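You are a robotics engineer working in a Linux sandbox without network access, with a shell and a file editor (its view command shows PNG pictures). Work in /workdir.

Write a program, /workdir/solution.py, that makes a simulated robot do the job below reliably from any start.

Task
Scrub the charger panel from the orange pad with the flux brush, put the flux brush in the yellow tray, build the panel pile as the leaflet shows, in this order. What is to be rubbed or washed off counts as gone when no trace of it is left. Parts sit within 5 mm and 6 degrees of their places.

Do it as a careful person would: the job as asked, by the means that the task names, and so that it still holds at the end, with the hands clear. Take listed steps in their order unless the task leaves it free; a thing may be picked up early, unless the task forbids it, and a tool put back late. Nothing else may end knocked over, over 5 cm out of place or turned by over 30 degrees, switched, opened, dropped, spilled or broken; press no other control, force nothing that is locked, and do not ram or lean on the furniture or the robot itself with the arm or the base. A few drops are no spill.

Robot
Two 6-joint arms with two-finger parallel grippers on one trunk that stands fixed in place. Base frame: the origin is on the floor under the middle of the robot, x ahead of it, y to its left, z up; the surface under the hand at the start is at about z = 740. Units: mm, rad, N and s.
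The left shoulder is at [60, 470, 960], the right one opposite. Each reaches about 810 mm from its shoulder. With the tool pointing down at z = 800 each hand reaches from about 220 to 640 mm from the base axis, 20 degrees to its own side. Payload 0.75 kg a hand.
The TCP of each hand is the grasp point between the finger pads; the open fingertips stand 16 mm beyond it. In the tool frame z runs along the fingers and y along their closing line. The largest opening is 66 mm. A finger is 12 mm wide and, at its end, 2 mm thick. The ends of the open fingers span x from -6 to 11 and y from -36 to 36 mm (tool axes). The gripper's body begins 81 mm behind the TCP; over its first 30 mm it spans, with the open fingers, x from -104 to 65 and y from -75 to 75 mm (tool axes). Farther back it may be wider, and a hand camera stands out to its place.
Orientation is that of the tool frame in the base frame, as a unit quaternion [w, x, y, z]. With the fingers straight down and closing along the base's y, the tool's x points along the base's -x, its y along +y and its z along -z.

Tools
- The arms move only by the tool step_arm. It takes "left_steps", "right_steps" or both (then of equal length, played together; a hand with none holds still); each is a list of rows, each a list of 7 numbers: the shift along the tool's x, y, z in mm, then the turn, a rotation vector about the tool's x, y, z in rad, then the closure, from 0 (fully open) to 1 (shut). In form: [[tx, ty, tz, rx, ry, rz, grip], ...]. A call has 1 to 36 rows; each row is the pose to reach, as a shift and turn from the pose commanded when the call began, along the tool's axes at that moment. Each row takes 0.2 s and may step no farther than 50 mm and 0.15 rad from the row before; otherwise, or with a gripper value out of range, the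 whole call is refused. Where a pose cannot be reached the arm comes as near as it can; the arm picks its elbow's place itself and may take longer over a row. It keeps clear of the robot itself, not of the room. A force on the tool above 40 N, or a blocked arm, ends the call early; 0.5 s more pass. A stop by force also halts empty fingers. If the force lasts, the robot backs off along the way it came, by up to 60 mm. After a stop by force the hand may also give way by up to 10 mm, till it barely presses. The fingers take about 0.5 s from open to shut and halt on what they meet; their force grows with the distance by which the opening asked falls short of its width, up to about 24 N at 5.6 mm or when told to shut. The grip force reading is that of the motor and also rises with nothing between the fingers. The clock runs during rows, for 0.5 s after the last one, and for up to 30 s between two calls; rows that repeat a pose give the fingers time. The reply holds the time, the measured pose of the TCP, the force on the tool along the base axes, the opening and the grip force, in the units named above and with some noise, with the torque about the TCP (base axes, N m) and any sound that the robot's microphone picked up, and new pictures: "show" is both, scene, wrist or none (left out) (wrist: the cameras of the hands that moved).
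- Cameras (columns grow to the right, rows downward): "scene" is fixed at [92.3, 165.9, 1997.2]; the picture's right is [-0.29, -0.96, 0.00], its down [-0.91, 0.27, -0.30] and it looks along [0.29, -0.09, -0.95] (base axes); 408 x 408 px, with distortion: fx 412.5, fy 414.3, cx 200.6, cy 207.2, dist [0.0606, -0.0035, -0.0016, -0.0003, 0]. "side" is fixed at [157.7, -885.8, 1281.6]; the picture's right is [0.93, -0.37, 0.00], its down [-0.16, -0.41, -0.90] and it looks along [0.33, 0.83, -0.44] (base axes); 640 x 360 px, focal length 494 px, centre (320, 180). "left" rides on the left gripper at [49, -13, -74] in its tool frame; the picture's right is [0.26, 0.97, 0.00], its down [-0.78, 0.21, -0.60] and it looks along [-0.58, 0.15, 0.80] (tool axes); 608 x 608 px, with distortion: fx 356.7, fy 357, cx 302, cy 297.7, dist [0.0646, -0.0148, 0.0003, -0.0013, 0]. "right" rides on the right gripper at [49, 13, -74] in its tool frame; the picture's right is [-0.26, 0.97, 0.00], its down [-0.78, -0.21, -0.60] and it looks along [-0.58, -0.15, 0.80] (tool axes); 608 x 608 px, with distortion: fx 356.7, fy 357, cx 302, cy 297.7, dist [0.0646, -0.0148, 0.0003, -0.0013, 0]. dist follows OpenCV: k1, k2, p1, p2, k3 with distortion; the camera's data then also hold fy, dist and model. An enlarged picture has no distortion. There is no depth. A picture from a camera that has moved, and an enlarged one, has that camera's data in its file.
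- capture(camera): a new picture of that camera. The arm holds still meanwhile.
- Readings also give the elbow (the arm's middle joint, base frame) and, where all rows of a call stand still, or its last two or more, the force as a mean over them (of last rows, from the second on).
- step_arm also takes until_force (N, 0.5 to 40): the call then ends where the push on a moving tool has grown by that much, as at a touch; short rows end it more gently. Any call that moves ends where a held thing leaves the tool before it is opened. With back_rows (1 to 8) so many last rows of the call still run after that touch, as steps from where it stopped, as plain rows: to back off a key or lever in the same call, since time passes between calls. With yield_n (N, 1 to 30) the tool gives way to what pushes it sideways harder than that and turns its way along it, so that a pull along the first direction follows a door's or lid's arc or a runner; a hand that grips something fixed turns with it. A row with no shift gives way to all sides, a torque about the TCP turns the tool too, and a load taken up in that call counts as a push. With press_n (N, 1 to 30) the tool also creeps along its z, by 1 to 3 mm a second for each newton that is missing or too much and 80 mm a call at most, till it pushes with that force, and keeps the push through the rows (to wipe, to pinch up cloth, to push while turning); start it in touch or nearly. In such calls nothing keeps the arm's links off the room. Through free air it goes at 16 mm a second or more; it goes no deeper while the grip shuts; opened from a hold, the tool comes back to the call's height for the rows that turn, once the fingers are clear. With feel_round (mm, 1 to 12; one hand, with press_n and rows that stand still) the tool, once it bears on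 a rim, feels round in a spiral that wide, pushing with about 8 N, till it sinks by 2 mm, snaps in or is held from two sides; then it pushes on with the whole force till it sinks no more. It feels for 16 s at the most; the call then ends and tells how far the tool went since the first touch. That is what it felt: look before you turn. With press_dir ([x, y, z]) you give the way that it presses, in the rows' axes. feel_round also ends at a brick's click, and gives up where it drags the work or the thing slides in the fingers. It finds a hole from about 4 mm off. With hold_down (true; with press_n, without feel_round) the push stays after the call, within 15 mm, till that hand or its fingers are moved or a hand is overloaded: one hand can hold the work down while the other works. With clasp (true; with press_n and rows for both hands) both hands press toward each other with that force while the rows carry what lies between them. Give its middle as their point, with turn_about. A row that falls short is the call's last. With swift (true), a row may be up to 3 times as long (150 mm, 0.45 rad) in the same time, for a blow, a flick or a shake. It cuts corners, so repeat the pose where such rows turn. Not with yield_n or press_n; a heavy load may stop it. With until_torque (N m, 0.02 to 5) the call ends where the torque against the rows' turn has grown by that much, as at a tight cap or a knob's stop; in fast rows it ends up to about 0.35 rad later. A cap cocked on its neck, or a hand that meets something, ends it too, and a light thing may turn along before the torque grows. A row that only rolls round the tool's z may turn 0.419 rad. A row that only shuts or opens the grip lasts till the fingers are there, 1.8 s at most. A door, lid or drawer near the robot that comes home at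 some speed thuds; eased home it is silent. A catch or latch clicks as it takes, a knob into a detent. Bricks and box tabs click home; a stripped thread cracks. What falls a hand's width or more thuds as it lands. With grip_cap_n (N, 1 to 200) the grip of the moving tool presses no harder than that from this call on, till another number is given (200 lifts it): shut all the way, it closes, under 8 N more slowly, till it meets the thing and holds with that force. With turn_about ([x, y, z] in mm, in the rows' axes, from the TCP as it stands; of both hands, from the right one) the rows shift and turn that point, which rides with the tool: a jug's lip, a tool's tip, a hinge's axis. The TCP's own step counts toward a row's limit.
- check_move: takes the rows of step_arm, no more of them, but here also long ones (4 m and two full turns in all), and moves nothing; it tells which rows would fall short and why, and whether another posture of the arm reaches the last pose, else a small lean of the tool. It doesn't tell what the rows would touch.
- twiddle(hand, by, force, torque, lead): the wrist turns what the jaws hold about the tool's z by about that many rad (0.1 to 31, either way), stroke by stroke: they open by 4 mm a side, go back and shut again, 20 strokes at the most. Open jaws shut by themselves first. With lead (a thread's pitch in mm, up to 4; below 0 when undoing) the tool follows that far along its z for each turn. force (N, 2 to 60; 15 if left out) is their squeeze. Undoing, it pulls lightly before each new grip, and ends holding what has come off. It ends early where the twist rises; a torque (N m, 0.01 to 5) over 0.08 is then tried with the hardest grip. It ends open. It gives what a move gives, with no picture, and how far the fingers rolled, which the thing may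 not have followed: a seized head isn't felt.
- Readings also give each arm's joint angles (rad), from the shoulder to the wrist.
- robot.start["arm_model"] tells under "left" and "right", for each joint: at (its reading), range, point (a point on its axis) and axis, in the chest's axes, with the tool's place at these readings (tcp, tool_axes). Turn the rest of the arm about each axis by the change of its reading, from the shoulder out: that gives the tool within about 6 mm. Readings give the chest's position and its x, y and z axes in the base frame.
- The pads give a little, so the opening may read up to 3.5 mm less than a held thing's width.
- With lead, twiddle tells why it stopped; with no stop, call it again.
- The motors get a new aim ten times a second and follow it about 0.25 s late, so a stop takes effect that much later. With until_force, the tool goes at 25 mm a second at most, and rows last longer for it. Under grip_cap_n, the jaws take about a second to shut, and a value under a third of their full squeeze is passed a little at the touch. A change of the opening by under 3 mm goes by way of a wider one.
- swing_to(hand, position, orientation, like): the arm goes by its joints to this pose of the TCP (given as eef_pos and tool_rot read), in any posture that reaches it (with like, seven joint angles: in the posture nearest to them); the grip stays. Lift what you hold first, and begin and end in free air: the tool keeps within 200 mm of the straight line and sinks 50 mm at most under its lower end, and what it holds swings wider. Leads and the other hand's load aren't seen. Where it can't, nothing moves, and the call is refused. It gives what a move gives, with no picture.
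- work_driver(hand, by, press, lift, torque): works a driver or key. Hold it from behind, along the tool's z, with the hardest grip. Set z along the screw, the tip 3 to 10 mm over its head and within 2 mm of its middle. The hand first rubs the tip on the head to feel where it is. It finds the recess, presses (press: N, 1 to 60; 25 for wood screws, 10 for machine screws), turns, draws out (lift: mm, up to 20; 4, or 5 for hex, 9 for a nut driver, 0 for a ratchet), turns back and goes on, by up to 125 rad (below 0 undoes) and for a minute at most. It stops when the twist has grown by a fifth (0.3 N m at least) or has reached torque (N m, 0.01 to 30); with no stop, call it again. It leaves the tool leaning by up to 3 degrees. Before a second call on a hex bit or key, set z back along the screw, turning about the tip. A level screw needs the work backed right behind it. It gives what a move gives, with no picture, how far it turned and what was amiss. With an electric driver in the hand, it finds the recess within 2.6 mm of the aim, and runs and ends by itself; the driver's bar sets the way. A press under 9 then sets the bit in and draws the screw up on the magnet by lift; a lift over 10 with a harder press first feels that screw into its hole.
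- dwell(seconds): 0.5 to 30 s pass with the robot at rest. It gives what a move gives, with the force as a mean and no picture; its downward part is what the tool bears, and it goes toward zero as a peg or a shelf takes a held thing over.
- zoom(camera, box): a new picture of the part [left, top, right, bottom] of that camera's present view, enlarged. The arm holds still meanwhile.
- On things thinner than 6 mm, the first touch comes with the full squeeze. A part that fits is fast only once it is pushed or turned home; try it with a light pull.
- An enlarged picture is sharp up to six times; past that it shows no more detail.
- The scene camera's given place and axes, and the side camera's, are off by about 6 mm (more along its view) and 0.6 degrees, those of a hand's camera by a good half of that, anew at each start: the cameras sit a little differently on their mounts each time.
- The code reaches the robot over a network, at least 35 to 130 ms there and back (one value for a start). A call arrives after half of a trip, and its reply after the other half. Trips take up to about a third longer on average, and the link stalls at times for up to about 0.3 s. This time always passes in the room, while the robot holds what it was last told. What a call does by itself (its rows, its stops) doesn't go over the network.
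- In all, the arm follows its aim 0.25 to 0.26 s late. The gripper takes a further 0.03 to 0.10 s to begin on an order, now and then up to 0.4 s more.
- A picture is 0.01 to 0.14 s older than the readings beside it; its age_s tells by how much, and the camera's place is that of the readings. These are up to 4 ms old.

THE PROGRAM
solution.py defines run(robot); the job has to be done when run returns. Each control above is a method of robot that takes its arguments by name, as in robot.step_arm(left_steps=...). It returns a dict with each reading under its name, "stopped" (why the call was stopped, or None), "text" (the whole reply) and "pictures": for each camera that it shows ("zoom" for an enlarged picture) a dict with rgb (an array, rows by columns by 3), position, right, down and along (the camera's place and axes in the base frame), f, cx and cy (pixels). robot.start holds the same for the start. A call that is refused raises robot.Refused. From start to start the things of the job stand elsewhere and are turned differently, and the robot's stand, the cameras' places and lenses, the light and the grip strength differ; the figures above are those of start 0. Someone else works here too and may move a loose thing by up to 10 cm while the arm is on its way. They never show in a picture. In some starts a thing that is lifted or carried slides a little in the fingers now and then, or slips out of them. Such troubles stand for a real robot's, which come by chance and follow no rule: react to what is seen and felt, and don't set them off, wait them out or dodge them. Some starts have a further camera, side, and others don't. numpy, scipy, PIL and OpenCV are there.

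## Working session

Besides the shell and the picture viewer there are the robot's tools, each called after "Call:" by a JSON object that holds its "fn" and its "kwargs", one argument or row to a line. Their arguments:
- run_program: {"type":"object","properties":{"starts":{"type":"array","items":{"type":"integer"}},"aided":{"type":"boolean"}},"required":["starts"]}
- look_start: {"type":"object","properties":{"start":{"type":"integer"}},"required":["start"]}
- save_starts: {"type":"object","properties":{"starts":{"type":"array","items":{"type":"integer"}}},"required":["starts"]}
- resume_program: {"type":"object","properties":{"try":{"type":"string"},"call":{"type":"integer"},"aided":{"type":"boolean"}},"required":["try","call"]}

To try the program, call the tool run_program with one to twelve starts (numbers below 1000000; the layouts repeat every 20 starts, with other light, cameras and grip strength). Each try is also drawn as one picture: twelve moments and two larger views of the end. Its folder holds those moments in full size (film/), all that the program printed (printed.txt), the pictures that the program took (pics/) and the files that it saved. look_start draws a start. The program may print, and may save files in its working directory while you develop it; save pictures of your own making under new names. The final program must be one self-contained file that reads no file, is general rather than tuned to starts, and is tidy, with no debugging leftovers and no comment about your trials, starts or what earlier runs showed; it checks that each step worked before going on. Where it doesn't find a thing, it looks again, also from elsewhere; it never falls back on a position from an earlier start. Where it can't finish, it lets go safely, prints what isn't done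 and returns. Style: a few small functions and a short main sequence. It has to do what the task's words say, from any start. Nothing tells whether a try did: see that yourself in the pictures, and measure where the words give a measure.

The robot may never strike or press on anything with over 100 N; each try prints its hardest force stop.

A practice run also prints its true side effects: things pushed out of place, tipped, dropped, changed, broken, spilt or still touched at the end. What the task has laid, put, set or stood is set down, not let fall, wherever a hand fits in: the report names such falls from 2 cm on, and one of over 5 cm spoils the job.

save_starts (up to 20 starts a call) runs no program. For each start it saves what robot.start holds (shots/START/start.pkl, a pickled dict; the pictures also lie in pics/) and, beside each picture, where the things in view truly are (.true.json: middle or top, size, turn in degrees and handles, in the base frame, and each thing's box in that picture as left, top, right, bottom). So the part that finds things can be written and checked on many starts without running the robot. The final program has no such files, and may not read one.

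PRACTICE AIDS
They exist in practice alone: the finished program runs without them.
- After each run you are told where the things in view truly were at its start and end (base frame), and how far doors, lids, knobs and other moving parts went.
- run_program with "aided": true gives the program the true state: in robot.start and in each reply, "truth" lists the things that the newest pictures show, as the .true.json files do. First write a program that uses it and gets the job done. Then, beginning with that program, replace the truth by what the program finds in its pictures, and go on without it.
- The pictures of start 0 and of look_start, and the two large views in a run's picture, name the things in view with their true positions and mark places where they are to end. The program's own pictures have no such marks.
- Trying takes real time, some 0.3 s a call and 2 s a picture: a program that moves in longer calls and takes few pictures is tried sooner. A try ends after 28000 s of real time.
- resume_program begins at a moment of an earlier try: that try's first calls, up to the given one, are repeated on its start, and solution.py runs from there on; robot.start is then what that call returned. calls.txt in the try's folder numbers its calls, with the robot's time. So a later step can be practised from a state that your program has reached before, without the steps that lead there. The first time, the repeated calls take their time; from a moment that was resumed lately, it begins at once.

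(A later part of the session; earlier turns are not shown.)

```bash
cd /workdir; cat src/f_panels.py src/g_plates.py
```

```text
# ---------------------------------------------------------------- taking and setting down

NEAR = spread((15, 15, 3), (0.7, 0.7, 8))
SLENDER = spread((15, 15, 0.3), (0.2, 0.2, 8))
IN_HAND = spread((5, 3, 5), (3, 9, 3))


@dataclass
class Hold:
    G: np.ndarray        # the tool's pose in the thing's frame
    opening: float
    widths: tuple        # the least and the most that the shut fingers may read
    cost: float


def room(arm, poses, blocks, **how):
    """The least gap on the way through these tool poses; far below zero where the arm cannot follow them."""
    path = []
    for T in poses:
        path.append(inverse(arm.hand, T))
        if path[-1] is None or np.abs(path[-1] - path[-min(2, len(path))]).max() > 1.1:
            return -1000.0
    spare = np.minimum(path - LOW, HIGH - path) * [20, 80, 32, 20, 60, 20]
    return min(arm.clearance(path, blocks, **how).min(), 5 + spare.min())


def backed(T, way):
    return T @ pose((0, 0, -way))


def clear_height(cell, T):
    """How far a thing at T has to be raised to be free of the carrier's posts, or of its neighbours."""
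    return max(35.0, BENCH + 95 - T[2, 3]) if distance(cell.one('carrier').T, T) < 130 else 35.0


def look(cell, arm, thing, sigma=None):
    """Correct a thing's pose from a picture of the hand's camera."""
    view, sigma = cell.hand_view(arm, thing), (SLENDER if thing.kind == 'brush' else NEAR) if sigma is None else sigma
    for reaches in ((12, 5, 3), (30, 14, 6, 3)):
        found = track(cell, view, [thing], sigma, reaches)
        if found.holds(min(8, len(thing.model.marks) // 6), 0.55) and travelled(thing, found.D) < 20:
            return shift([thing], found.D)
    raise Trouble(f'the {thing.kind} is not where it was')


def measure_held(cell, arm, view, frame, sigma):
    """Correct how the held thing lies in the fingers, if the picture shows it well; sigma is its freedom in the frame."""
    thing = arm.held
    for reaches in ((14, 5, 3), (38, 14, 6, 3)):
        found = fit(view, [thing], frame, sigma, neighbours(cell, [thing]), reaches=reaches)
        DEBUG(view, thing, found, cell)
        if found.holds(7, 0.6) and distance(found.D @ thing.T, thing.T) < 25:
            thing.T = found.D @ thing.T
            arm.in_hand = inv(arm.tool) @ thing.T
            return


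def approach(cell, arm, thing, T, opening):
    """Bring the hand to where it sees the thing and has a straight way on to T, and look."""
    blocks = cell.blocks(arm, [thing])
    options = [backed(T, 75), raised(backed(T, 45), 25), raised(T, 60), backed(T, 40), raised(T, 25)]
    arm.travel(next((V for V in options if room(arm, [V, *between(V, T, 20)], blocks, opening=opening, skip=3) > 4), T), opening=opening)
    look(cell, arm, thing)


def grasp(arm, thing, hold):
    arm.width = arm.grip(0)
    SAY('width', arm.width)
    if not hold.widths[0] <= arm.width <= hold.widths[1]:
        raise Trouble(f'the fingers missed the {thing.kind}')
    arm.held, arm.hold, arm.in_hand, arm.came_from = thing, hold, inv(arm.tool) @ thing.T, thing.T


def holding(arm):
    return arm.held is not None and arm.reading('grip_width') > 0.45 * arm.width


def check_hold(cell, arm):
    """Feel that the thing is still in the fingers and, for a panel held from above, see how it lies in them."""
    if not holding(arm):
        raise Trouble(f'the {arm.held.kind} has slipped out of the fingers')
    if arm.held.kind == 'panel' and isinstance(arm.hold, Hold):
        measure_held(cell, arm, cell.hand_view(arm, arm.held), backed(arm.tool, -10), IN_HAND)


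def check_below(cell, arm, point, kinds=('carrier', 'tray', 'pad')):
    """Make sure that what the hand has come to was not moved meanwhile, as far as that can be seen.
    A doubt that a clear look has already laid to rest is not raised again."""
    thing, in_sight = min(cell.all(*kinds), key=lambda thing: np.linalg.norm(thing.T[:3, 3] - point)), 0
    if np.linalg.norm(thing.T[:3, 3] - point) > 110:
        return
    for picture, sigma in ((lambda: cell.close_up([thing]), ON_BENCH), (lambda: cell.hand_view(arm, thing), NEAR)):
        found = track(cell, picture(), [thing], sigma, (10, 4, 3))
        if found.holds(5) and travelled(thing, found.D) < 7:
            return
        in_sight = max(in_sight, found.visible)
    if in_sight > 10 and (thing.doubted is None or distance(thing.doubted, thing.T) > 3):
        thing.doubted = thing.T
        raise Trouble(f'the {thing.kind} is not where it was')


def land(arm, T):
    """Go the last bit down to T: once more if friction holds the hand back, and easing off if it bears on something."""
    arm.glide(T, pace=0.12)
    NOTE('landed', arm, T)
    lag, push = arm.tool[2, 3] - T[2, 3], arm.reading('force')[2]
    if lag > 1 and push > 13:
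        arm.glide(raised(T, lag + 0.5), pace=0.12)
    elif lag > 2 and push < 8:
        arm.settle(inverse(arm.hand, T, SLACK), 2, 1)
    NOTE('   then', arm, T)
    return arm.tool[2, 3] - T[2, 3]


def take(cell, arm, thing, hold):
    """Take a thing from above and lift it clear."""
    approach(cell, arm, thing, raised(thing.T @ hold.G, 18), hold.opening)
    arm.glide(raised(thing.T @ hold.G, 18), within=2.5)
    look(cell, arm, thing)
    T = thing.T @ hold.G
    arm.glide(raised(T, 13), pace=0.2, within=1.2)
    if land(arm, T) > 7:
        raise Trouble(f'the fingers did not get down beside the {thing.kind}')
    grasp(arm, thing, hold)
    arm.glide(raised(T, clear_height(cell, thing.T)), pace=0.25)
    check_hold(cell, arm)


def carry(cell, arm, goal):
    """Bring the held thing over its goal."""
    arm.travel(raised(goal, clear_height(cell, goal)) @ inv(arm.in_hand))
    check_below(cell, arm, goal[:3, 3])
    check_hold(cell, arm)


def set_down(cell, arm, goal, within=0.9):
    """Lower the held thing and let go; on the way, the scene camera corrects a panel's aim."""
    height = clear_height(cell, goal)
    for top, bottom, accuracy, pace in ((height, 22, 2.5 * within, 0.3), (22, 6, within, 0.15)):
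        if arm.held.kind == 'panel':
            measure_held(cell, arm, cell.close_up([arm.held]), arm.held.T, spread((6, 6, 0.1), (0.05, 0.05, 1)))
        T = goal @ inv(arm.in_hand)
        arm.glide(raised(T, top), raised(T, bottom), pace=pace, within=accuracy)
    NOTE('over goal', arm, raised(T, 6))
    land(arm, T)
    arm.held.T, arm.held = goal, None
    arm.grip(arm.width + 8)
    arm.glide(raised(T, 14), pace=0.12)
    arm.glide(raised(T, height), pace=0.4)


def panel_holds():
    """The ways to hold a panel by one of its transformers, the tool leaning about its closing line."""
    holds = []
    for x, (closing, middle, opening, widths, cost), sign, lean in itertools.product(
            (-60, -20, 20, 60), (((1, 0, 0), (5.3, -8), 34, (16, 26), 0), ((0, 1, 0), (4, -7), 25, (12, 19), 8)), (1, -1),
            np.array([0, 12, -12, 24, -24, 32, -32, 39, -39, 46, -46]) * DEG):
        z = rot(np.multiply(closing, lean)) @ -UP
        tips = np.array([x + middle[0], middle[1], 5.5 + 6 * abs(np.sin(lean))]) + z * [5, 5, 0]
        G = axes(tips, z, np.multiply(closing, sign)) @ pose((-2.5, 0, -16))
        holds.append(Hold(G, opening, widths, cost + 25 * lean ** 2 + abs(x) / 10))
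    return holds


def neck_holds(up):
    """Holds on the slanted neck of the brush from above, the tool leaning about its closing line."""
    holds, across = [], np.array([0.56, 0.83, 0])
    for lean, side in itertools.product(np.array([0, 10, 20, 30, -8, -16, -24]) * DEG, (1, -1)):
        z = rot(-across * lean * up) @ (-UP * up)
        tips = np.array([7, -2, 0]) + z * (5.3 - 6 * np.sin(abs(lean))) / np.cos(lean)
        holds.append(Hold(axes(tips, z, across * side) @ pose((-2.5, 0, -16)), 30, (6, 16), abs(lean) * 10))
    return holds


HOLDS = {('panel', True): panel_holds(), ('brush', True): neck_holds(1), ('brush', False): neck_holds(-1)}


def holds(thing):
    return HOLDS[thing.kind, thing.kind == 'panel' or thing.T[2, 2] > 0]


def hold_costs(cell, thing, T):
    """For each arm and each hold, how cramped it is to take or set down the thing at T."""
    rooms, height = [], clear_height(cell, T)
    for arm in cell.arms:
        blocks = cell.blocks(arm, [thing])
        rooms.append([room(arm, [raised(T @ hold.G, h) for h in (0, height / 2, height)], blocks, opening=hold.opening, skip=3)
                      for hold in holds(thing)])
    return np.where(np.array(rooms) > 3, 2 * np.maximum(12 - np.array(rooms), 0), np.inf)


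def hiding_costs(cell, panel, T):
    """For each arm and each hold, a cost for hiding the panel at T from the scene camera."""
    def in_sight(arm, q):
        balls = arm.balls(q, 20)[0]
        return np.sum(np.all(np.linalg.norm(np.cross(balls[:, None, :3] - eye, rays), axis=-1) > balls[:, 3:] + 12, axis=0))

    eye = cell.scene_camera(cell.scene_error)[:3, 3]
    rays = apply(T, panel.model.marks) - eye
    rays /= np.linalg.norm(rays, axis=1, keepdims=True)
    return np.array([[0 if (q := inverse(arm.hand, T @ hold.G)) is None else max(0, 20 - in_sight(arm, q))
                      for hold in holds(panel)] for arm in cell.arms])


def best_hold(cell, thing, costs):
    """The least cost, and the arm and hold that it belongs to."""
    costs = costs + [hold.cost for hold in holds(thing)]
    arm, hold = np.unravel_index(costs.argmin(), costs.shape)
    return costs.min(), cell.arms[arm], holds(thing)[hold]


def free_spots(cell, thing):
    """Poses on the pad or the bench where the thing lies clear of everything, those between the arms first."""
    pad, shell = cell.one('pad'), thing.shell(20)
    lying = RESTING[thing.kind][int(thing.kind == 'brush' and thing.T[2, 2] < 0)]
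    on_pad = [pad.T @ flat(0, 0, yaw, PAD) for yaw in (0, np.pi) if thing.kind == 'panel']
    grid = [flat(x, y, yaw * DEG) @ lying for x in range(240, 660, 30) for y in range(-450, 420, 30) for yaw in range(0, 360, 30)
            if cv2.pointPolygonTest(cell.area, (x, y), True) > 30]
    for poses, without in ((on_pad, [thing, pad]), (sorted(grid, key=lambda T: abs(T[1, 3]) + T[0, 3] / 3), [thing])):
        back, half = cell.blocks(without=without)
        for T in poses:
            if gaps(level(apply(T, shell), 0)[None], (back[1:], half[1:]))[0] > 14 and all(
                    cv2.pointPolygonTest(cell.area, point, True) > -15 for point in apply(T, thing.shell(200))[:, :2].tolist()):
                yield T


def plan_hop(cell, thing, target):
    """The best move, as (cost, arm, hold, spot), to a free spot from which the thing can go on at the target's costs."""
    start, plans = hold_costs(cell, thing, thing.T), []
    for spot in itertools.islice(free_spots(cell, thing), 300 if np.isfinite(start).any() else 0):
        costs = hold_costs(cell, thing, spot)
        cost, arm, hold = best_hold(cell, thing, start + costs)
        cost += best_hold(cell, thing, costs + target)[0]
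        plans += [(cost, arm, hold, spot)] if cost < np.inf else []
        if len(plans) > 12:
            break
    return min(plans, key=lambda plan: plan[0], default=None)


def move(cell, thing, arm, hold, goal):
    take(cell, arm, thing, hold)
    carry(cell, arm, goal)
    set_down(cell, arm, goal)
    arm.park()


# ---------------------------------------------------------------- plates pinched at an edge

@dataclass
class Pinch:
    point: tuple         # where the fingers cross the edge, in the thing's frame
    inward: tuple        # the way from there into the plate
    span: float          # how far off the opposite support is
    sink: float          # how far below the laid plate the lower finger can go
    angle: float         # of the fingers, in the plate's plane
    side: int            # on which side of the plate the tool's y axis lies
    widths = (0.4, 6)

    def edge(self, T):
        """A frame on the edge of the plate lying at T: x into the plate, z up."""
        normal = T[:3, 2] * np.sign(T[2, 2])
        return axes(apply(T, self.point), normal, np.cross(normal, T[:3, :3] @ self.inward))

    @property
    def G(self):
        tips = np.add(self.point, np.multiply(self.inward, 14))
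        return axes(tips, rot(UP * self.angle) @ self.inward, UP * self.side) @ pose((-2.5, 0, -16))


def hinged(span, tilt, drop=0.0):
    """An edge's pose in its frame when the plate is tilted about its opposite support, which lies `drop` lower."""
    return pose((span, 0, -drop), (0, tilt, 0)) @ pose((-span, 0, drop))


def laying(pinch, G, goal, tilt, steep, height):
    """Tool poses that bring the far edge down first, then lower the near edge on the lower finger and draw out."""
    E = pinch.edge(goal)
    local = inv(E) @ goal @ G
    depth, way = apply(local, (2.5, 0, 16))[0], E[:3, 0]
    down = E @ hinged(pinch.span, tilt) @ local
    low, free = [E @ pose(tip, (0, steep, 0)) @ pose((-depth, 0, WIDE / 2)) @ local
                 for tip in ((min(depth, 14), 0, 3 - pinch.sink / 5), (min(depth, 14) / 2.5, 0, 3 - pinch.sink))]
    return [raised(down, height), down, low, free, pose(-16 * way + UP) @ free, pose(-33 * way + 45 * UP) @ free]


def best_laying(cell, arm, pinch, goal, blocks, least):
    """The flattest way to lay a plate at its goal that leaves the arm room, as (cost, tilt, steep)."""
    best, height, G = (np.inf, 0, 0), clear_height(cell, goal), pinch.G
    for tilt in np.arange(10, 51, 5) * DEG:
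        above, down = laying(pinch, G, goal, tilt, tilt, height)[:2]
        first = room(arm, [above, down], blocks, opening=0, skip=3)
        if first < 5:
            continue
        for steep in max(tilt, least) + np.arange(0, 25, 6) * DEG:
            low, *leaving = laying(pinch, G, goal, tilt, steep, height)[2:]
            gap = min(first, room(arm, [down, *between(down, low, 30, 0.2), *leaving], blocks, opening=WIDE, skip=4) + 4)
            if gap >= 5 and steep < tilt + 30 * DEG:
                best = min(best, ((tilt + steep) / DEG / 3 + 2 * max(14 - gap, 0), tilt, steep))
        if tilt / DEG / 1.5 > best[0]:
            break
    return best


def lay(cell, arm, pinch, goal, tilt, steep):
    def poses():
        return laying(pinch, inv(arm.in_hand), goal, tilt, steep, clear_height(cell, goal))

    arm.travel(poses()[0])
    check_below(cell, arm, goal[:3, 3])
    check_hold(cell, arm)
    measure_held(cell, arm, cell.close_up([arm.held]), arm.held.T, spread((12, 12, 0.4), (0.3, 0.3, 6)))
    above, down, low, free, out, away = poses()
    arm.glide(raised(above, -12), pace=0.3, within=1.0)
    NOTE('above', arm, raised(above, -12))
    for T in between(raised(above, -12), raised(down, 1), 22):
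        arm.glide(T, pace=0.15)
        NOTE('down', arm, T)
    check_hold(cell, arm)
    arm.held.T, arm.held = goal, None
    way = between(down, low, 4, 0.02)
    arm.glide(*way, openings=np.minimum(np.linspace(4, 1.3 * WIDE, len(way)), WIDE), pace=0.2)
    NOTE('low', arm, low)
    SNAP(cell, arm)
    arm.glide(free, pace=0.1)
    NOTE('free', arm, free)
    arm.glide(out, pace=0.2)
    arm.glide(away, pace=0.4)


# ---------------------------------------------------------------- sheets

SHEET_OPENING = 26.0


def sheet_goals(T):
    """The poses in which a sheet lies the same as at T."""
    return [T @ pose(turn=turn) for turn in np.vstack([np.zeros(3), np.eye(3) * np.pi])]


def drawing_out(sheet, pinch):
    """Tool poses from above the standing sheet to the pinch, and up out of the rack."""
    return [sheet.T @ pose((0, way, 0)) @ pinch.G for way in (37, 0, 58)]


def plan_sheet(cell, sheet, goal):
    """The best way to lay a sheet. The posts cannot hold the cover back, so there the finger sinks clear before it draws out."""
    plans, sink = [], 11 if sheet.kind == 'cover' else 2
    for arm in cell.arms:
        blocks = cell.blocks(arm, [sheet])
        for x, angle, side in itertools.product((0, -22, 22, -44, 44), np.array([0, -20, 20, -38, 38]) * DEG, (1, -1)):
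            pinch, cost = Pinch((x, 93, 0), (0, -1, 0), 172, sink, angle, side), abs(x) / 10 + abs(angle) * 10
            if cost + 12 > min([plan[0] for plan in plans], default=np.inf) or room(arm, drawing_out(sheet, pinch), blocks, opening=SHEET_OPENING) < 5:
                continue
            for T in sheet_goals(goal):
                more, tilt, steep = best_laying(cell, arm, pinch, T, blocks, 22 * DEG)
                plans.append((cost + more, arm, pinch, T, tilt, steep))
    best = min(plans, key=lambda plan: plan[0], default=[np.inf])
    if best[0] == np.inf:
        raise Trouble(f'no way to bring the {sheet.kind} to the carrier')
    return best[1:]


def move_sheet(cell, sheet, goal):
    arm, pinch, goal, tilt, steep = plan_sheet(cell, sheet, goal)
    SAY(arm.hand, pinch, tilt / DEG, steep / DEG)
    arm.travel(raised(drawing_out(sheet, pinch)[0], 25), opening=SHEET_OPENING)
    look(cell, arm, sheet, spread((3, 3, 1), (0.5, 0.5, 1)))
    above, at, up = drawing_out(sheet, pinch)
    arm.glide(above, within=2)
    arm.glide(at, pace=0.25, within=2)
    NOTE('at sheet', arm, at)
    grasp(arm, sheet, pinch)
    arm.glide(up, pace=0.2)
    check_hold(cell, arm)
    lay(cell, arm, pinch, goal, tilt, steep)
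    arm.park()


# ---------------------------------------------------------------- turning a panel over

LIFT_OPENINGS = np.linspace(36, 6, 7)


def panel_pinches():
    """The places on a panel's edges where a finger fits in between the parts, with their costs."""
    long_edges = [(-43, ((-7.5, 0), (-3, -20), (-12.5, 20), (-2, -38), (-15, 38))), (43, ((7, 0), (3, -20), (9.5, 20), (-2, -40), (10, 40)))]
    sites = [((x + step, y), (0, -np.sign(y)), 86, angle) for y, ways in long_edges for x, angle in ways for step in (0, -40, 40)]
    sites += [((80, -32), (-1, 0), 160, angle) for angle in (0, -20, 20, -40)] + [((-80, 32), (1, 0), 160, angle) for angle in (0, -20, -40)]
    return [(np.hypot(*point) / 5 + abs(angle) / 4, Pinch((*point, BOARD / 2), (*inward, 0), span, 0, angle * DEG, side))
            for point, inward, span, angle in sites for side in (1, -1)]


def lifting(panel, pinch, tilt):
    """Tool poses that put the lower finger under the edge, then raise that edge about the far parts till the board lies along it."""
    E = pinch.edge(panel.T)
    local = inv(E) @ panel.T @ pinch.G
    edges = [hinged(pinch.span - 9, angle, 15)[:3, 3] for angle in np.linspace(0, tilt, len(LIFT_OPENINGS))]
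    slack = np.linspace(4.5, -1, len(edges))
    poses = [E @ pose(edge, (0, tilt, 0)) @ pose((0, 0, opening / 2 - gap)) @ local for edge, opening, gap in zip(edges, LIFT_OPENINGS, slack)]
    return [backed(poses[0], 28)] + poses


def lift_options(cell, panel):
    """The ways to pick up a panel that lies parts down, best first, as (cost, arm, pinch, tilt)."""
    options = []
    for arm in cell.arms:
        blocks = cell.blocks(arm, [panel])
        for cost, pinch in panel_pinches():
            ways = []
            for tilt in np.arange(30, 56, 5) * DEG:
                poses = lifting(panel, pinch, tilt)
                gap = room(arm, poses + [raised(poses[-1], 35)], blocks, opening=LIFT_OPENINGS[0], skip=4)
                if gap > 4:
                    ways.append((cost + tilt / DEG / 2 + 2 * max(12 - gap, 0), arm, pinch, tilt))
            options += sorted(ways, key=lambda way: way[0])[:1]
    return sorted(options, key=lambda option: option[0])


def lift_by_edge(cell, arm, panel, pinch, tilt):
    approach(cell, arm, panel, lifting(panel, pinch, tilt)[0], LIFT_OPENINGS[0])
    arm.glide(lifting(panel, pinch, tilt)[0], within=2.5)
    look(cell, arm, panel)
    near, under, *rising = lifting(panel, pinch, tilt)
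    arm.glide(backed(under, 18), pace=0.2, within=1.0)
    arm.glide(under, pace=0.15)
    NOTE('under', arm, under)
    SNAP(cell, arm)
    arm.glide(*rising, openings=LIFT_OPENINGS[1:], pace=0.15)
    NOTE('risen', arm, rising[-1])
    SNAP(cell, arm)
    grasp(arm, panel, pinch)
    arm.in_hand = inv(pinch.G)
    arm.glide(raised(arm.tool, 35), pace=0.25)
    SNAP(cell, arm)
    check_hold(cell, arm)
```

```bash
cd /workdir; cat src/h_brush.py src/i_pile.py src/j_main.py
```

```text
# ---------------------------------------------------------------- the brush

PATCHES = (-42, 0, 42)
BRISTLES = np.array([57, -31.8, 0])


def head_holds():
    """Holds on the head of the brush from its back, the tool leaning away from the handle."""
    for lean, side in itertools.product(np.array([20, 32, 45]) * DEG, (1, -1)):
        z = rot(-UP * lean) @ (0, -1, 0)
        tips = np.array([60, -11.7, 0]) + z * 8.5 * (1 - 0.35 * np.sin(lean)) / np.cos(lean)
        yield Hold(axes(tips, z, UP * side) @ pose((-2.5, 0, -16)), 34, (7, 17), lean * 5)


def meeting(cell, brush, grips):
    """The pose in the air at which both arms have most room to come to the brush, each with its (arm, hold)."""
    def space(T):
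        least = np.inf
        for arm, hold in grips:
            least = min(least, room(arm, [backed(T @ hold.G, way) for way in (0, 70)], blocks) if least > 0 else least)
        if least < 0:
            return least
        a, b = (arm.balls(inverse(arm.hand, T @ hold.G))[0] for arm, hold in grips)
        apart = np.linalg.norm(a[:, None, :3] - b[:, :3], axis=-1) - a[:, None, 3] - b[:, 3]
        return min(least, apart[-12:].min() / 4, apart[:, -12:].min() / 4)

    blocks = cell.blocks(without=[brush])
    best = max((flat(x, y, yaw * DEG, 900) @ pose(turn=(roll * DEG, 0, 0)) @ pose((-30, 0, 0)) for x in (320, 380, 440)
                for y in (-70, 0, 70) for yaw in range(0, 360, 20) for roll in (30, 45, 60, 120, 135, 150)), key=space)
    if space(best) < 8:
        raise Trouble('the hands cannot meet')
    SAY('brush meeting', twist(best), space(best))
    return best


def by_head(hold):
    return abs(hold.G[2, 1]) > 0.9


def hand_over(cell, giver, hold):
    """Pass the brush to the other hand, which takes it in this hold. The hand at its neck sees it from the side."""
    brush, taker = giver.held, cell.other(giver)
    giver.travel(meeting(cell, brush, [(giver, giver.hold), (taker, hold)]) @ inv(giver.in_hand), within=4)
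    taker.travel(backed(brush.T @ hold.G, 70), opening=hold.opening)
    for way in (45, 25):
        check_hold(cell, giver)
        measure_held(cell, giver, cell.hand_view(giver if by_head(hold) else taker, brush), backed(giver.tool, -10), IN_HAND)
        T = brush.T @ hold.G
        taker.glide(backed(T, way), within=way / 12)
    taker.glide(T, pace=0.2, within=1.5)
    NOTE('brush met', taker, T)
    SNAP(cell, taker)
    grasp(taker, brush, hold)
    taker.in_hand, taker.came_from, giver.held = inv(hold.G), giver.came_from, None
    giver.grip(giver.width + 16)
    giver.glide(backed(giver.tool, 70), pace=0.25)
    giver.park()
    check_hold(cell, taker)
    return taker


def by_the_neck(cell, arm):
    """The arm that holds the brush so that it can be laid down, after handing it back if need be."""
    return hand_over(cell, arm, cell.other(arm).hold) if by_head(arm.hold) else arm


def brushing(panel, spots, G, heading, roll):
    """Tool poses that stand the brush on spots of the panel, drawn in from its edges as far as the bristles reach out."""
    along = np.abs(panel.T[:2, :2].T @ [np.cos(heading), np.sin(heading)])
    spots = np.subtract(spots, (0, 4)) * (1 - along ** 2 * [0.35, 0.55]) + (0, 4)
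    standing = pose(turn=(np.pi / 2 + roll, 0, 0)) @ pose(-BRISTLES)
    return [flat(*apply(panel.T, (*spot, 0))[:2], heading, panel.T[2, 3]) @ standing @ G for spot in spots]


def best_brushing(cell, arm, panel, holds):
    """The hold, and the heading and roll of the brush, that leave the arm most room all over the panel, after their cost."""
    brush, best = cell.one('brush'), (np.inf, None, 0, 0)
    blocks, body = cell.blocks(arm, [brush, panel]), brush.shell()[brush.shell()[:, 1] > -20]
    spots = [(x, y) for x in np.linspace(-64, 64, 5) for y in (-26, 4, 33)]
    for roll, hold, heading in itertools.product(np.array([0, 10, -10]) * DEG, holds, np.arange(0, 360, 10) * DEG):
        poses, cost = brushing(panel, spots, hold.G, heading, roll), hold.cost + abs(roll) * 50
        gap = room(arm, poses + [raised(poses[7], 30)], blocks, opening=12, load=apply(inv(hold.G), body)) if cost < best[0] else 0
        cost += 2 * max(16 - gap, 0)
        best = (cost, hold, heading, roll) if gap > 5 and cost < best[0] else best
    return best


def tray_places(cell, up):
    """The two ways round in which the brush can lie in the middle of the tray."""
    return [cell.one('tray').T @ flat(0, 0, turn * DEG, TRAY) @ RESTING['brush'][not up] for turn in (90, -90)]


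def tray_costs(cell):
    brush = cell.one('brush')
    return np.min([hold_costs(cell, brush, T) for T in tray_places(cell, brush.T[2, 2] > 0)], axis=0)


def take_brush(cell, target):
    """Take the brush in the hold that suits the target's costs, after laying it elsewhere if that helps."""
    brush = cell.one('brush')
    cost = best_hold(cell, brush, hold_costs(cell, brush, brush.T) + target)[0]
    if cost > target.min() + 25 and (plan := plan_hop(cell, brush, target)) and plan[0] + 10 < cost:
        SAY('brush hop', cost, plan[0], plan[1].hand, twist(plan[3]))
        move(cell, brush, *plan[1:])
    cost, arm, hold = best_hold(cell, brush, hold_costs(cell, brush, brush.T) + target)
    if cost == np.inf:
        raise Trouble('no way to take the brush')
    SAY('brush', cost, arm.hand, hold.cost)
    take(cell, arm, brush, hold)
    return arm


def touch(arm, T):
    """Lower the bristles till they hold the hand back; how far below T to aim for a light pressure."""
    arm.glide(raised(T, 10), pace=0.3, within=1.5)
    for depth in range(-1, 14, 2):
        arm.glide(raised(T, -depth), pace=0.12)
        NOTE(f'touch {depth}', arm, raised(T, -depth))
        if arm.tool[2, 3] - T[2, 3] + depth > 2.7:
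            return T[2, 3] - arm.tool[2, 3] + 3
    raise Trouble('the bristles do not reach the panel')


def scrub_patches(cell, arm, panel, patches, depth):
    """Rub each patch to and fro, across the panel and along it. Pressing at least as deep as before
    sets the brush straight if it has turned in the fingers; returns that depth."""
    cost, _, *stance = best_brushing(cell, arm, panel, [arm.hold])
    if cost == np.inf:
        raise Trouble('no way to bring the brush to the panel')
    SAY('patch', patches, cost, np.array(stance) / DEG)
    across = [(-18, -26), (-18, 33), (0, 33), (0, -26), (18, -26), (18, 33)]
    along = [(22, 28), (-22, 28), (-22, 12), (22, 12), (22, -4), (-22, -4), (-22, -20), (22, -20)]
    for middle in patches:
        centre, *corners = brushing(panel, np.add([(0, 4)] + (across + along) * 2 + [(0, 4)], (middle, 0)), arm.hold.G, *stance)
        arm.travel(raised(centre, 30))
        check_below(cell, arm, panel.T[:3, 3], ['panel'])
        check_hold(cell, arm)
        depth = max(touch(arm, centre), depth - 0.3)
        SNAP(cell, arm)
        arm.glide(raised(centre, -depth), *[raised(T, -depth) for T in corners], pace=0.35)
        NOTE('scrubbed', arm, raised(centre, -depth))
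        arm.glide(raised(centre, 30))
    arm.park()
    check_hold(cell, arm)
    return depth


def dirty_patches(cell, panel, limit):
    """Where one of the panel's four like boards is browner than the cleanest of them. The pad shows through slots and edges."""
    view = cell.close_up([panel])
    if not follow_up(cell, [panel], view=view):
        raise Trouble('the panel is not where it was')
    grid = np.mgrid[-79.75:80:0.5, -31.75:38:0.5].transpose(1, 2, 0)
    pixels = np.float32(view.pixels(apply(panel.T, level(grid.reshape(-1, 2), 0)))).reshape(grid.shape)
    boards = np.float32(cv2.remap(view.rgb, pixels, None, cv2.INTER_LINEAR)).reshape(4, 80, -1, 3)
    plain = (boards[..., 1].min(0) > 0.6 * np.median(boards[..., 1])) & (boards.max((0, 3)) < 250)
    plain[:5] = plain[-5:] = plain[:34, 121:] = False
    smooth = np.array([cv2.GaussianBlur(board * plain[..., None], (0, 0), 5) for board in boards]) + 3
    tints = smooth[..., :2] / smooth[..., 2:]
    haze = (((tints - tints.min(0)) * [1, 3]).min(-1) * (cv2.GaussianBlur(np.float32(plain), (0, 0), 5) > 0.4)).reshape(grid.shape[:2])[:, 4:-6]
    along = grid[:, 0, 0]
    SAY('haze', np.array([haze[np.abs(along - middle) < 28].max() for middle in PATCHES]) * 100)
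    return [middle for middle in PATCHES if haze[np.abs(along - middle) < 28].max() > limit]


def scrub(cell):
    """One hand picks the brush up and passes it to the other, which can hold it upright. That hand scrubs
    till no flux is seen, and then once more all over for what is too faint to see."""
    pad = cell.one('pad')
    panel = min([p for p in cell.all('panel') if p.T[2, 2] < 0], key=lambda p: distance(p.T, pad.T))
    plans = [best_brushing(cell, cell.other(giver), panel, head_holds()) for giver in cell.arms]
    over_head = [np.inf if hold.G[0, 2] < -0.15 else 0 for hold in holds(cell.one('brush'))]
    giver = take_brush(cell, np.minimum(tray_costs(cell), 40) + [[plan[0]] for plan in plans] + over_head)
    arm, dirty, depth = hand_over(cell, giver, plans[cell.arms.index(giver)][1]), PATCHES, -np.inf
    for limit in (0.045, 0.06, 0.075):
        depth = scrub_patches(cell, arm, panel, dirty, depth)
        dirty = dirty_patches(cell, panel, limit)
        if not dirty:
            return scrub_patches(cell, arm, panel, PATCHES[::-1], depth)
    raise Trouble('flux is left on the panel')


def put_brush_away(cell):
    brush, tray = cell.one('brush'), cell.one('tray')
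    for _ in range(3):
        if not cell.busy_arm() and in_tray(brush, tray):
            return
        arm = by_the_neck(cell, cell.busy_arm()) if cell.busy_arm() else take_brush(cell, tray_costs(cell))
        blocks, G = cell.blocks(arm, [brush]), arm.hold.G
        places = [T for T in tray_places(cell, G[2, 2] < 0) if room(arm, [raised(T @ G, 35), T @ G], blocks, opening=20, skip=3) > 3]
        goal = (places + [arm.came_from])[0]
        carry(cell, arm, goal)
        set_down(cell, arm, goal, 2.5)
        arm.park()
        view = cell.close_up([tray, brush])
        if not (follow_up(cell, [tray], view=view) and follow_up(cell, [brush], view=view)):
            raise Trouble('the brush does not lie where it was put')
    raise Trouble('the brush does not lie in the tray')


def in_tray(brush, tray):
    return np.all(np.abs(apply(inv(tray.T) @ brush.T, brush.model.marks)) < (49, 117, 26))


# ---------------------------------------------------------------- the pile

def leaflet():
    """The parts of the pile from the bottom up, each with its pose in the carrier."""
    floor = FLOOR
    for sheet in ('separator', 'separator', 'cover'):
        yield 'panel', pose((0, 45, floor))
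        yield 'panel', pose((0, -45, floor))
        yield sheet, pose((0, 0, floor + LAYER + THICK[sheet] / 2))
        floor += LAYER + THICK[sheet]


def next_place(cell, further=0):
    """The kind of the pile's next part, or of a later one, and its pose."""
    kind, local = list(leaflet())[len(cell.pile) + further]
    return kind, cell.one('carrier').T @ local


def plan_turning(cell, panel, target):
    """The best way to turn a panel over onto a free spot, if possible one from which it can go on to the target."""
    options, plans = lift_options(cell, panel)[:24], []
    for spot in itertools.islice(free_spots(cell, panel), 250 if options else 0):
        onward = None
        for cost, arm, pinch, lift in options:
            more, tilt, steep = best_laying(cell, arm, pinch, spot, cell.blocks(arm, [panel]), 30 * DEG)
            if more < np.inf:
                onward = onward or min(best_hold(cell, panel, hold_costs(cell, panel, spot) + target)[0], 80)
                plans.append((cost + more + onward, onward < 80, arm, pinch, lift, spot, tilt, steep))
        if sum(plan[1] for plan in plans) > 12:
            break
    return min(plans, key=lambda plan: plan[0])[2:] if plans else None


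def turn_over(cell, panel, arm, pinch, lift, spot, tilt, steep):
    SAY('turn', arm.hand, pinch, lift / DEG, twist(spot), tilt / DEG, steep / DEG)
    lift_by_edge(cell, arm, panel, pinch, lift)
    lay(cell, arm, pinch, spot, tilt, steep)
    arm.park()
    if not follow_up(cell, [panel]):
        raise Trouble('the panel does not lie where it was laid')


def choose(cell, loose, goals):
    """The next thing to do to fill one of the places with a loose panel, as (function, panel, further arguments).
    First comes a panel that lies on others or off its place in the carrier."""
    def nearest(panel):
        return min(goals, key=lambda goal: distance(panel.T, goal))

    astray = [p for p in loose if in_carrier(cell, p) or p.T[2, 3] > BENCH + PAD + 4 + PANEL * (p.T[2, 2] < 0)]
    astray = sorted(astray, key=lambda p: 10 * apply(p.T, p.shell())[:, 2].max() + distance(p.T, nearest(p)))[-1:]
    goal = nearest(astray[0]) if astray else goals[0]
    across = raised(goal, 20) @ pose((0, -2 * apply(inv(cell.one('carrier').T), goal[:3, 3])[1], 0))
    face_up, plans = [panel for panel in astray or loose if panel.T[2, 2] > 0], []
    hiding = hiding_costs(cell, loose[0], goal)
    for panel in face_up:
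        start = hold_costs(cell, panel, panel.T)
        cost, arm, hold = best_hold(cell, panel, start + hold_costs(cell, panel, goal) + hiding)
        plans.append((cost + 15 * np.isfinite(start + hold_costs(cell, panel, across)).any(), panel, arm, hold, goal))
    if plans and min(plan[0] for plan in plans) < np.inf:
        return move, *min(plans, key=lambda plan: plan[0])[1:]
    target = hold_costs(cell, (astray or loose)[0], goal) + hiding
    for panel in [panel for panel in astray or loose if panel not in face_up]:
        if plan := plan_turning(cell, panel, target):
            return turn_over, panel, *plan
    for panel in face_up:
        if plan := plan_hop(cell, panel, target):
            return move, panel, *plan[1:]
    raise Trouble('no way to bring a panel to the carrier')


def in_carrier(cell, thing):
    return distance(thing.T, cell.one('carrier').T) < 130


def in_place(thing, goal, within):
    offs = [twist(inv(T) @ thing.T) for T in ([goal] if thing.kind == 'panel' else sheet_goals(goal))]
    return any(np.linalg.norm(off[:3]) < within and np.linalg.norm(off[3:]) < 2 * DEG for off in offs)


def look_into_carrier(cell):
    """See from above where the carrier is, and the parts on top of the pile."""
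    carrier = cell.one('carrier')
    view = cell.close_up([carrier])
    for things in [[carrier] + cell.pile] + [[part] for part in cell.but(cell.pile) if part.kind in RESTING and in_carrier(cell, part)]:
        if not follow_up(cell, things, view):
            raise Trouble(f'the {things[0].kind} is not where it was')
        SAY('off', things[0].kind, twist(inv(carrier.T) @ things[0].T) / spread(1, 1))
    TRUE(cell)


def add_panels(cell):
    """Lay two panels side by side; one that lies off its place is taken up and laid again."""
    for turn in range(10):
        loose, places = [panel for panel in cell.all('panel') if panel not in cell.pile], [next_place(cell, k)[1] for k in (0, 1)]
        laid = [next((panel for panel in loose if in_place(panel, T, min(2.8 + turn / 5, 4))), None) for T in places]
        if all(laid):
            return cell.pile.extend(laid)
        action, panel, *arguments = choose(cell, [p for p in loose if p not in laid], [T for T, p in zip(places, laid) if not p])
        SAY('next', action.__name__, twist(panel.T).round(1), [a.hand if isinstance(a, Arm) else round(a.cost) if isinstance(a, Hold) else '' for a in arguments])
        action(cell, panel, *arguments)
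        look_into_carrier(cell)
    raise Trouble('the panels do not lie in their places')


def add_sheet(cell):
    kind, goal = next_place(cell)
    sheet = min([sheet for sheet in cell.all(kind) if sheet not in cell.pile], key=lambda sheet: distance(sheet.T, goal))
    if not in_carrier(cell, sheet):
        move_sheet(cell, sheet, goal)
    look_into_carrier(cell)
    if not in_place(sheet, next_place(cell)[1], 4.5):
        raise Trouble(f'the {kind} does not lie in its place')
    cell.pile.append(sheet)


# ---------------------------------------------------------------- the job

def prepare(cell):
    for arm in cell.arms:
        stow(arm)
    calibrate(cell, survey(cell))


def forget(arm):
    """What has slipped out of the fingers is first looked for where it was taken."""
    if arm.held:
        arm.held.T, arm.held = arm.came_from, None


def withdraw(cell, arm):
    """Take the hand out of its work and out of the picture, with whatever it still holds well."""
    if np.abs(arm.q - PARKED).max() < 0.15:
        return
    if holding(arm):
        way = [raised(arm.tool, height) for height in (60, 30)]
    else:
        forget(arm)
        arm.grip(min(WIDE, max(arm.opening, arm.reading('grip_width') + 8)))
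        way = [backed(arm.tool, length) for length in (35, 20)]
    for T in [T for T in way if inverse(arm.hand, T, SLACK) is not None][:1]:
        arm.glide(T, pace=0.2)
    arm.park()


def put_down(cell, arm):
    """Set what the hand holds back where it came from; lay a pinched plate flat in the next best place."""
    if isinstance(arm.hold, Hold):
        arm = by_the_neck(cell, arm) if arm.held.kind == 'brush' else arm
        carry(cell, arm, arm.came_from)
        return set_down(cell, arm, arm.came_from)
    is_panel, blocks = arm.held.kind == 'panel', cell.blocks(arm, [arm.held])
    for goal in free_spots(cell, arm.held) if is_panel else sheet_goals(next_place(cell)[1]):
        cost, tilt, steep = best_laying(cell, arm, arm.hold, goal, blocks, (30 if is_panel else 22) * DEG)
        if cost < np.inf:
            return lay(cell, arm, arm.hold, goal, tilt, steep)
    raise Trouble(f'no place to lay the {arm.held.kind} down')


def recover(cell):
    """Look at everything anew, and end with empty hands out of the way."""
    for arm in sorted(cell.arms, key=holding):
        withdraw(cell, arm)
    try:
        if cell.calibrated:
            refresh(cell)
    finally:
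        for arm in cell.arms:
            if holding(arm):
                put_down(cell, arm)
            forget(arm)
        for arm in cell.arms:
            arm.park()


def persist(cell, step, tries=5):
    """Do a step, and begin it again after a trouble; tells whether it got done."""
    for attempt in range(tries + 1):
        try:
            if attempt:
                recover(cell)
            if attempt < tries:
                step(cell)
                return True
        except Trouble as trouble:
            print(f'Trouble: {trouble}.')
    return False


def run(robot):
    cell = Cell(robot)
    steps = [(prepare, 'finding the things'), (scrub, 'scrubbing the panel'), (put_brush_away, 'putting the brush in the tray')]
    for layer, sheet in (('lowest', 'first separator'), ('middle', 'second separator'), ('top', 'cover')):
        steps += [(add_panels, f'laying the {layer} panels'), (add_sheet, f'laying the {sheet}')]
    for number, (step, _) in enumerate(steps):
        STEP(cell, number)
        if not persist(cell, step):
            return print('Not done:', '; '.join(name for _, name in steps[number:]))
    print('The panel is scrubbed, the brush lies in the tray and the pile is built.')
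```

```bash
cd /workdir; grep -n -B22 -A12 "Trouble" runs/034_start50/printed.txt | head -80 | cut -c1-220; echo; echo ==== 25; grep -n -B12 -A8 "Trouble" runs/034_start25/printed.txt | cut -c1-260; echo ==== 38; grep -n -B12 -A8 "Trouble" runs/034_start38/printed.txt | cut -c1-300
```

```text
56-snap 31
57-scrubbed t=293 off [-0.9 -2.5  3.5 -0.2 -0.2  0.1] F [-7.1, 8.0, 5.6]
58-===== step 2 t=300.8 calls=127 cpu=45 wall=19:38:17
59-brush meeting [297.02 -19.28 900.     1.     0.36   0.63] 33.299476001166624
60-look 32 brush 15/22 [ 0.3 -0.3 -6.2  1.7 -3.8 -0.5]
61-look 33 brush 16/19 [ 0.5 -1.5  1.   0.5  2.1  1.9]
62-brush met t=315 off [ 1.3  0.5 -0.  -0.1  0.1 -0.2] F [3.8, 0.3, 4.0]
63-snap 34
64-width 10.8
65-look 35 tray 19/19 [ 0.2 -0.4  0.   0.   0.   2.5]
66-over goal t=335 off [-1.1  1.1 -0.4  0.3  0.1  0.2] F [1.1, 0.1, 4.9]
67-landed t=336 off [-0.4 -0.5 -1.2  0.1  0.3 -0.3] F [-10.3, -1.4, 5.0]
68-   then t=336 off [-0.4 -0.5 -1.2  0.1  0.3 -0.3] F [-10.3, -1.4, 5.0]
69-look 36 tray 25/27 [-0.   0.9 -0.   0.  -0.   1.8]
70-look 37 brush 39/44 [ 3.4 -3.  -0.  -0.   0.  -2.3]
71-===== step 3 t=344.2 calls=151 cpu=48 wall=19:39:05
72-next move [444.6 289.2 740.   -0.   -0.   -1.5] ['left', 10, '']
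73-look 38 panel 67/67 [ 0.4 -0.6  0.8  0.5 -0.5  0.1]
74-look 39 panel 36/37 [-1.2 -0.5 -0.7 -0.1 -0.  -0.1]
75-landed t=360 off [ 0.4 -0.3  0.5  0.1 -0.3 -0.2] F [-3.7, 3.3, 7.4]
76-   then t=360 off [ 0.4 -0.3  0.5  0.1 -0.3 -0.2] F [-3.7, 3.3, 7.4]
77-width 22.6
78:Trouble: the left arm stopped: stopped in row 8 (left hand): the held thing left the tool; the commanded pose is now the measured one.
79-look 40 carrier 44/46 [ 0.7  0.5  0.  -0.   0.   1.4]
80-look 41 holder 101/113 [ 1.  -0.  -0.   0.  -0.   1.8]
81-look 42 tray 24/26 [ 0.   0.   0.   0.  -0.   0.1]
82-look 43 pad 22/22 [ 0.7 -0.2 -0.   0.  -0.  -0. ]
83-look 44 panel 59/59 [-0.  -0.  -0.   0.  -0.   0.3]
84-look 45 panel 79/79 [ 0.   0.1  0.  -0.  -0.  -0. ]
85-look 46 panel 79/79 [-0.  0.  0.  0.  0. -0.]
86-look 47 panel 79/79 [ 0.  -0.1  0.  -0.   0.  -0. ]
87-look 48 panel 79/79 [-0.   0.1  0.  -0.   0.   0. ]
88-look 49 panel 79/79 [ 1.5 -0.9  0.  -0.   0.  -0.1]
89-look 50 brush 35/44 [ 0.5 -0.1 -0.  -0.   0.   0.1]
90-look 51 brush 8/44 [0. 0. 0. 0. 0. 0.]
91-look 52 brush 0/44 [0. 0. 0. 0. 0. 0.]
92-look 53 brush 0/44 [0. 0. 0. 0. 0. 0.]
93-look 54 brush 11/44 [0. 0. 0. 0. 0. 0.]
94-look 55 brush 7/44 [0. 0. 0. 0. 0. 0.]
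95-look 56 brush 6/44 [0. 0. 0. 0. 0. 0.]
96-look 57 brush 15/44 [0. 0. 0. 0. 0. 0.]
97-look 58 brush 11/44 [0. 0. 0. 0. 0. 0.]
98-look 59 brush 9/44 [0. 0. 0. 0. 0. 0.]
99-look 60 brush 6/44 [0. 0. 0. 0. 0. 0.]
100-look 61 brush 12/44 [0. 0. 0. 0. 0. 0.]
101-look 62 brush 8/44 [0. 0. 0. 0. 0. 0.]
102:Trouble: the brush was not found again.
103-look 63 carrier 44/46 [-0.  -0.1  0.  -0.   0.  -0. ]
104-look 64 holder 101/113 [ 0.1  0.1 -0.   0.  -0.  -0. ]
105-look 65 tray 25/27 [ 0.  -0.   0.   0.  -0.  -0.1]
106-look 66 pad 22/22 [-0.1  0.1 -0.   0.  -0.  -0. ]
107-look 67 panel 59/59 [-0.  0. -0.  0. -0. -0.]
108-look 68 panel 79/79 [-0.  0.  0. -0. -0.  0.]
109-look 69 panel 79/79 [ 0. -0.  0.  0.  0. -0.]
110-look 70 panel 79/79 [ 0. -0.  0. -0.  0. -0.]
111-look 71 panel 79/79 [-0. -0.  0. -0.  0. -0.]
112-look 72 panel 79/79 [-0. -0.  0. -0.  0. -0.]
113-look 73 brush 35/44 [ 0.5 -0.  -0.  -0.   0.   0.1]
114-look 74 brush 9/44 [0. 0. 0. 0. 0. 0.]
115-look 75 brush 3/44 [0. 0. 0. 0. 0. 0.]
116-look 76 brush 5/44 [0. 0. 0. 0. 0. 0.]
117-look 77 brush 10/44 [0. 0. 0. 0. 0. 0.]
118-look 78 brush 7/44 [0. 0. 0. 0. 0. 0.]
119-look 79 brush 6/44 [0. 0. 0. 0. 0. 0.]
120-look 80 brush 15/44 [0. 0. 0. 0. 0. 0.]
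121-look 81 brush 9/44 [0. 0. 0. 0. 0. 0.]
122-look 82 brush 9/44 [0. 0. 0. 0. 0. 0.]
123-look 83 brush 7/44 [0. 0. 0. 0. 0. 0.]
124-look 84 brush 14/44 [0. 0. 0. 0. 0. 0.]
125-look 85 brush 8/44 [0. 0. 0. 0. 0. 0.]
126:Trouble: the brush was not found again.
127-look 86 carrier 44/46 [-0. -0.  0. -0.  0.  0.]
128-look 87 holder 101/113 [-0.  0. -0.  0. -0.  0.]
129-look 88 tray 25/27 [-0.1 -0.  -0.   0.  -0.  -0. ]
130-look 89 pad 22/22 [-0. -0. -0.  0. -0. -0.]
131-look 90 panel 59/59 [ 0. -0. -0.  0. -0. -0.]
132-look 91 panel 79/79 [ 0. -0.  0. -0. -0. -0.]
133-look 92 panel 79/79 [ 0.  0.  0.  0.  0. -0.]
134-look 93 panel 79/79 [-0.  0.  0. -0.  0.  0.]
135-look 94 panel 79/79 [-0.  0.  0. -0.  0.  0.]

==== 25
1-===== step 0 t=0.0 calls=0 cpu=1 wall=19:30:21
2-look 1 carrier 46/46 [0. 0. 0. 0. 0. 0.]
3-look 2 tray 28/28 [0. 0. 0. 0. 0. 0.]
4-look 3 pad 85/87 [0. 0. 0. 0. 0. 0.]
5-look 4 panel 79/79 [0. 0. 0. 0. 0. 0.]
6-look 5 panel 79/79 [0. 0. 0. 0. 0. 0.]
7-look 6 panel 79/79 [0. 0. 0. 0. 0. 0.]
8-look 7 panel 79/79 [0. 0. 0. 0. 0. 0.]
9-look 8 panel 79/79 [0. 0. 0. 0. 0. 0.]
10-look 9 brush 44/44 [0. 0. 0. 0. 0. 0.]
11-look 10 holder 89/104 [0. 0. 0. 0. 0. 0.]
12-look 11 leaflet 22/34 [0. 0. 0. 0. 0. 0.]
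13:Trouble: the left arm stopped: stopped in row 13 (left hand): the force on the tool passed its limit at 62 N (the readings are from after the stop); the commanded pose is now the measured one.
14-look 12 carrier 46/46 [0. 0. 0. 0. 0. 0.]
15-look 13 tray 28/28 [0. 0. 0. 0. 0. 0.]
16-look 14 pad 85/87 [0. 0. 0. 0. 0. 0.]
17-look 15 panel 79/79 [0. 0. 0. 0. 0. 0.]
18-look 16 panel 79/79 [0. 0. 0. 0. 0. 0.]
19-look 17 panel 79/79 [0. 0. 0. 0. 0. 0.]
20-look 18 panel 79/79 [0. 0. 0. 0. 0. 0.]
21-look 19 panel 79/79 [0. 0. 0. 0. 0. 0.]
--
131-low t=529 off [ 0.4  0.1 -0.9 -0.  -0.2  0.1] F [-4.6, 7.9, 5.2]
132-snap 71
133-free t=530 off [ 1.3  2.2 -0.6 -0.2 -0.   0.6] F [5.1, -8.7, -9.4]
134-look 72 carrier 38/40 [-0.4  1.5 -0.   0.   0.   0. ]
135-off carrier [ 0.  0.  0.  0. -0. -0.]
136-look 73 separator 32/32 [-0.5  0.5  0.  -0.  -0.   0.1]
137-off separator [   0.94   -0.04   25.2  -180.     -0.11   -0.  ]
138-===== step 5 t=536.8 calls=260 cpu=91 wall=19:42:55
139-next move [284.7 440.  740.   -0.   -0.   -1.5] ['left', 6, '']
140-look 74 panel 63/63 [ 1.3 -1.5  0.   0.3 -0.8  0.1]
141-look 75 panel 4/25 [-3.3  1.3  8.7  1.  -0.4 -0.9]
142-look 76 panel 3/28 [ 2.8  6.4  3.7  0.4  1.7 -2.6]
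143:Trouble: the panel is not where it was.
144-look 77 carrier 44/46 [ 0.1 -0.2  0.  -0.  -0.  -0. ]
145-look 78 holder 58/71 [ 0.1  0.3 -0.   0.   0.   0.1]
146-look 79 tray 28/28 [-0.  -0.  -0.   0.   0.   0.1]
147-look 80 pad 28/28 [ 1.5 -0.9 -0.   0.  -0.  -1. ]
148-look 81 panel 59/59 [ 0.4 -0.5 -0.   0.  -0.   0.1]
149-look 82 panel 79/79 [-0.  -0.  -0.   0.  -0.   0.1]
150-look 83 panel 79/79 [ 0.1  0.  -0.   0.  -0.  -0. ]
151-look 84 panel 4/79 [-3.  -1.9  0.   0.  -0.   0. ]
--
187-off carrier [ 0.  0.  0. -0.  0.  0.]
188-look 104 panel 79/79 [ 0.1 -0.   0.  -0.   0.  -0. ]
189-off panel [ 0.91 46.19 26.2  -0.   -0.   -0.1 ]
190-look 105 panel 79/79 [-0.2  0.8  0.  -0.   0.  -0.1]
191-off panel [ -0.85 -45.24  26.2    0.    -0.    -0.16]
192-===== step 6 t=638.5 calls=331 cpu=109 wall=19:45:26
193-left Pinch(point=(0, 93, 0), inward=(0, -1, 0), span=172, sink=2, angle=np.float64(0.0), side=-1) 14.999999999999998 22.0
194-look 106 separator 13/13 [ 1.7 -2.2 -0.2  0.2  0.3  0.2]
195-at sheet t=647 off [ 0.4 -1.1  0.4  0.   0.  -0.1] F [1.2, 0.0, 4.2]
196-width 1.4
197-look 107 carrier 11/21 [ 0.3  0.6 -0.   0.  -0.   0.2]
198-look 108 carrier 0/0 [0. 0. 0. 0. 0. 0.]
199:Trouble: the carrier is not where it was.
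200-look 109 carrier 44/46 [-0. -0. -0. -0.  0.  0.]
201-look 110 holder 30/45 [ 0.   0.3  0.  -0.  -0.   0. ]
202-look 111 tray 28/28 [ 0.1  0.  -0.   0.   0.  -0.1]
203-look 112 pad 28/28 [-0.2  0.  -0.   0.   0.  -0. ]
204-look 113 panel 59/59 [ 0. -0. -0.  0. -0.  0.]
205-look 114 panel 79/79 [ 0. -0. -0.  0. -0.  0.]
206-look 115 brush 44/44 [ 0. -0. -0. -0.  0.  0.]
207-look 116 holder 30/45 [0. 0. 0. 0. 0. 0.]
==== 38
278-   then t=802 off [ 0.8 -0.8  2.4 -0.5 -0.3  0.3] F [-2.0, 1.8, 5.4]
279-look 134 carrier 26/26 [ 0.   0.1  0.  -0.  -0.  -0. ]
280-off carrier [-0.  0.  0. -0.  0.  0.]
281-look 135 panel 79/79 [-0.   0.  -0.   0.   0.   0.1]
282-off panel [-0.17 45.41 46.4  -0.    0.    0.52]
283-look 136 panel 79/79 [ 0.8 -0.8 -0.   0.   0.   1.1]
284-off panel [  0.88 -44.17  46.4    0.     0.     1.12]
285-===== step 8 t=811.8 calls=454 cpu=94 wall=19:49:12
286-left Pinch(point=(0, 93, 0), inward=(0, -1, 0), span=172, sink=11, angle=np.float64(0.0), side=-1) 10.0 22.0
287-look 137 cover 11/13 [ 0.9 -4.   0.1 -0.3  0.  -0.3]
288-at sheet t=820 off [ 0.3  0.2 -0.4  0.1 -0.1 -0.1] F [2.1, -1.2, 4.3]
289-width 2.8
290:Trouble: the left arm stopped: stopped in row 3 (left hand): the force on the tool passed its limit at 40 N (the readings are from after the stop); the commanded pose is now the measured one.
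291-look 138 carrier 26/26 [ 0.1 -0.2  0.  -0.  -0.   0. ]
292-look 139 holder 18/18 [-0.5  0.3 -0.   0.   0.  -0. ]
293-look 140 tray 25/27 [-0.1 -0.2 -0.   0.   0.   0.1]
294-look 141 pad 28/28 [ 0.4 -0.8 -0.   0.   0.  -1.4]
295-look 142 brush 30/44 [ 0.2 -0.4 -0.  -0.   0.   0.2]
296-look 143 brush 0/44 [0. 0. 0. 0. 0. 0.]
297-look 144 brush 0/44 [0. 0. 0. 0. 0. 0.]
298-look 145 brush 8/44 [0. 0. 0. 0. 0. 0.]
```

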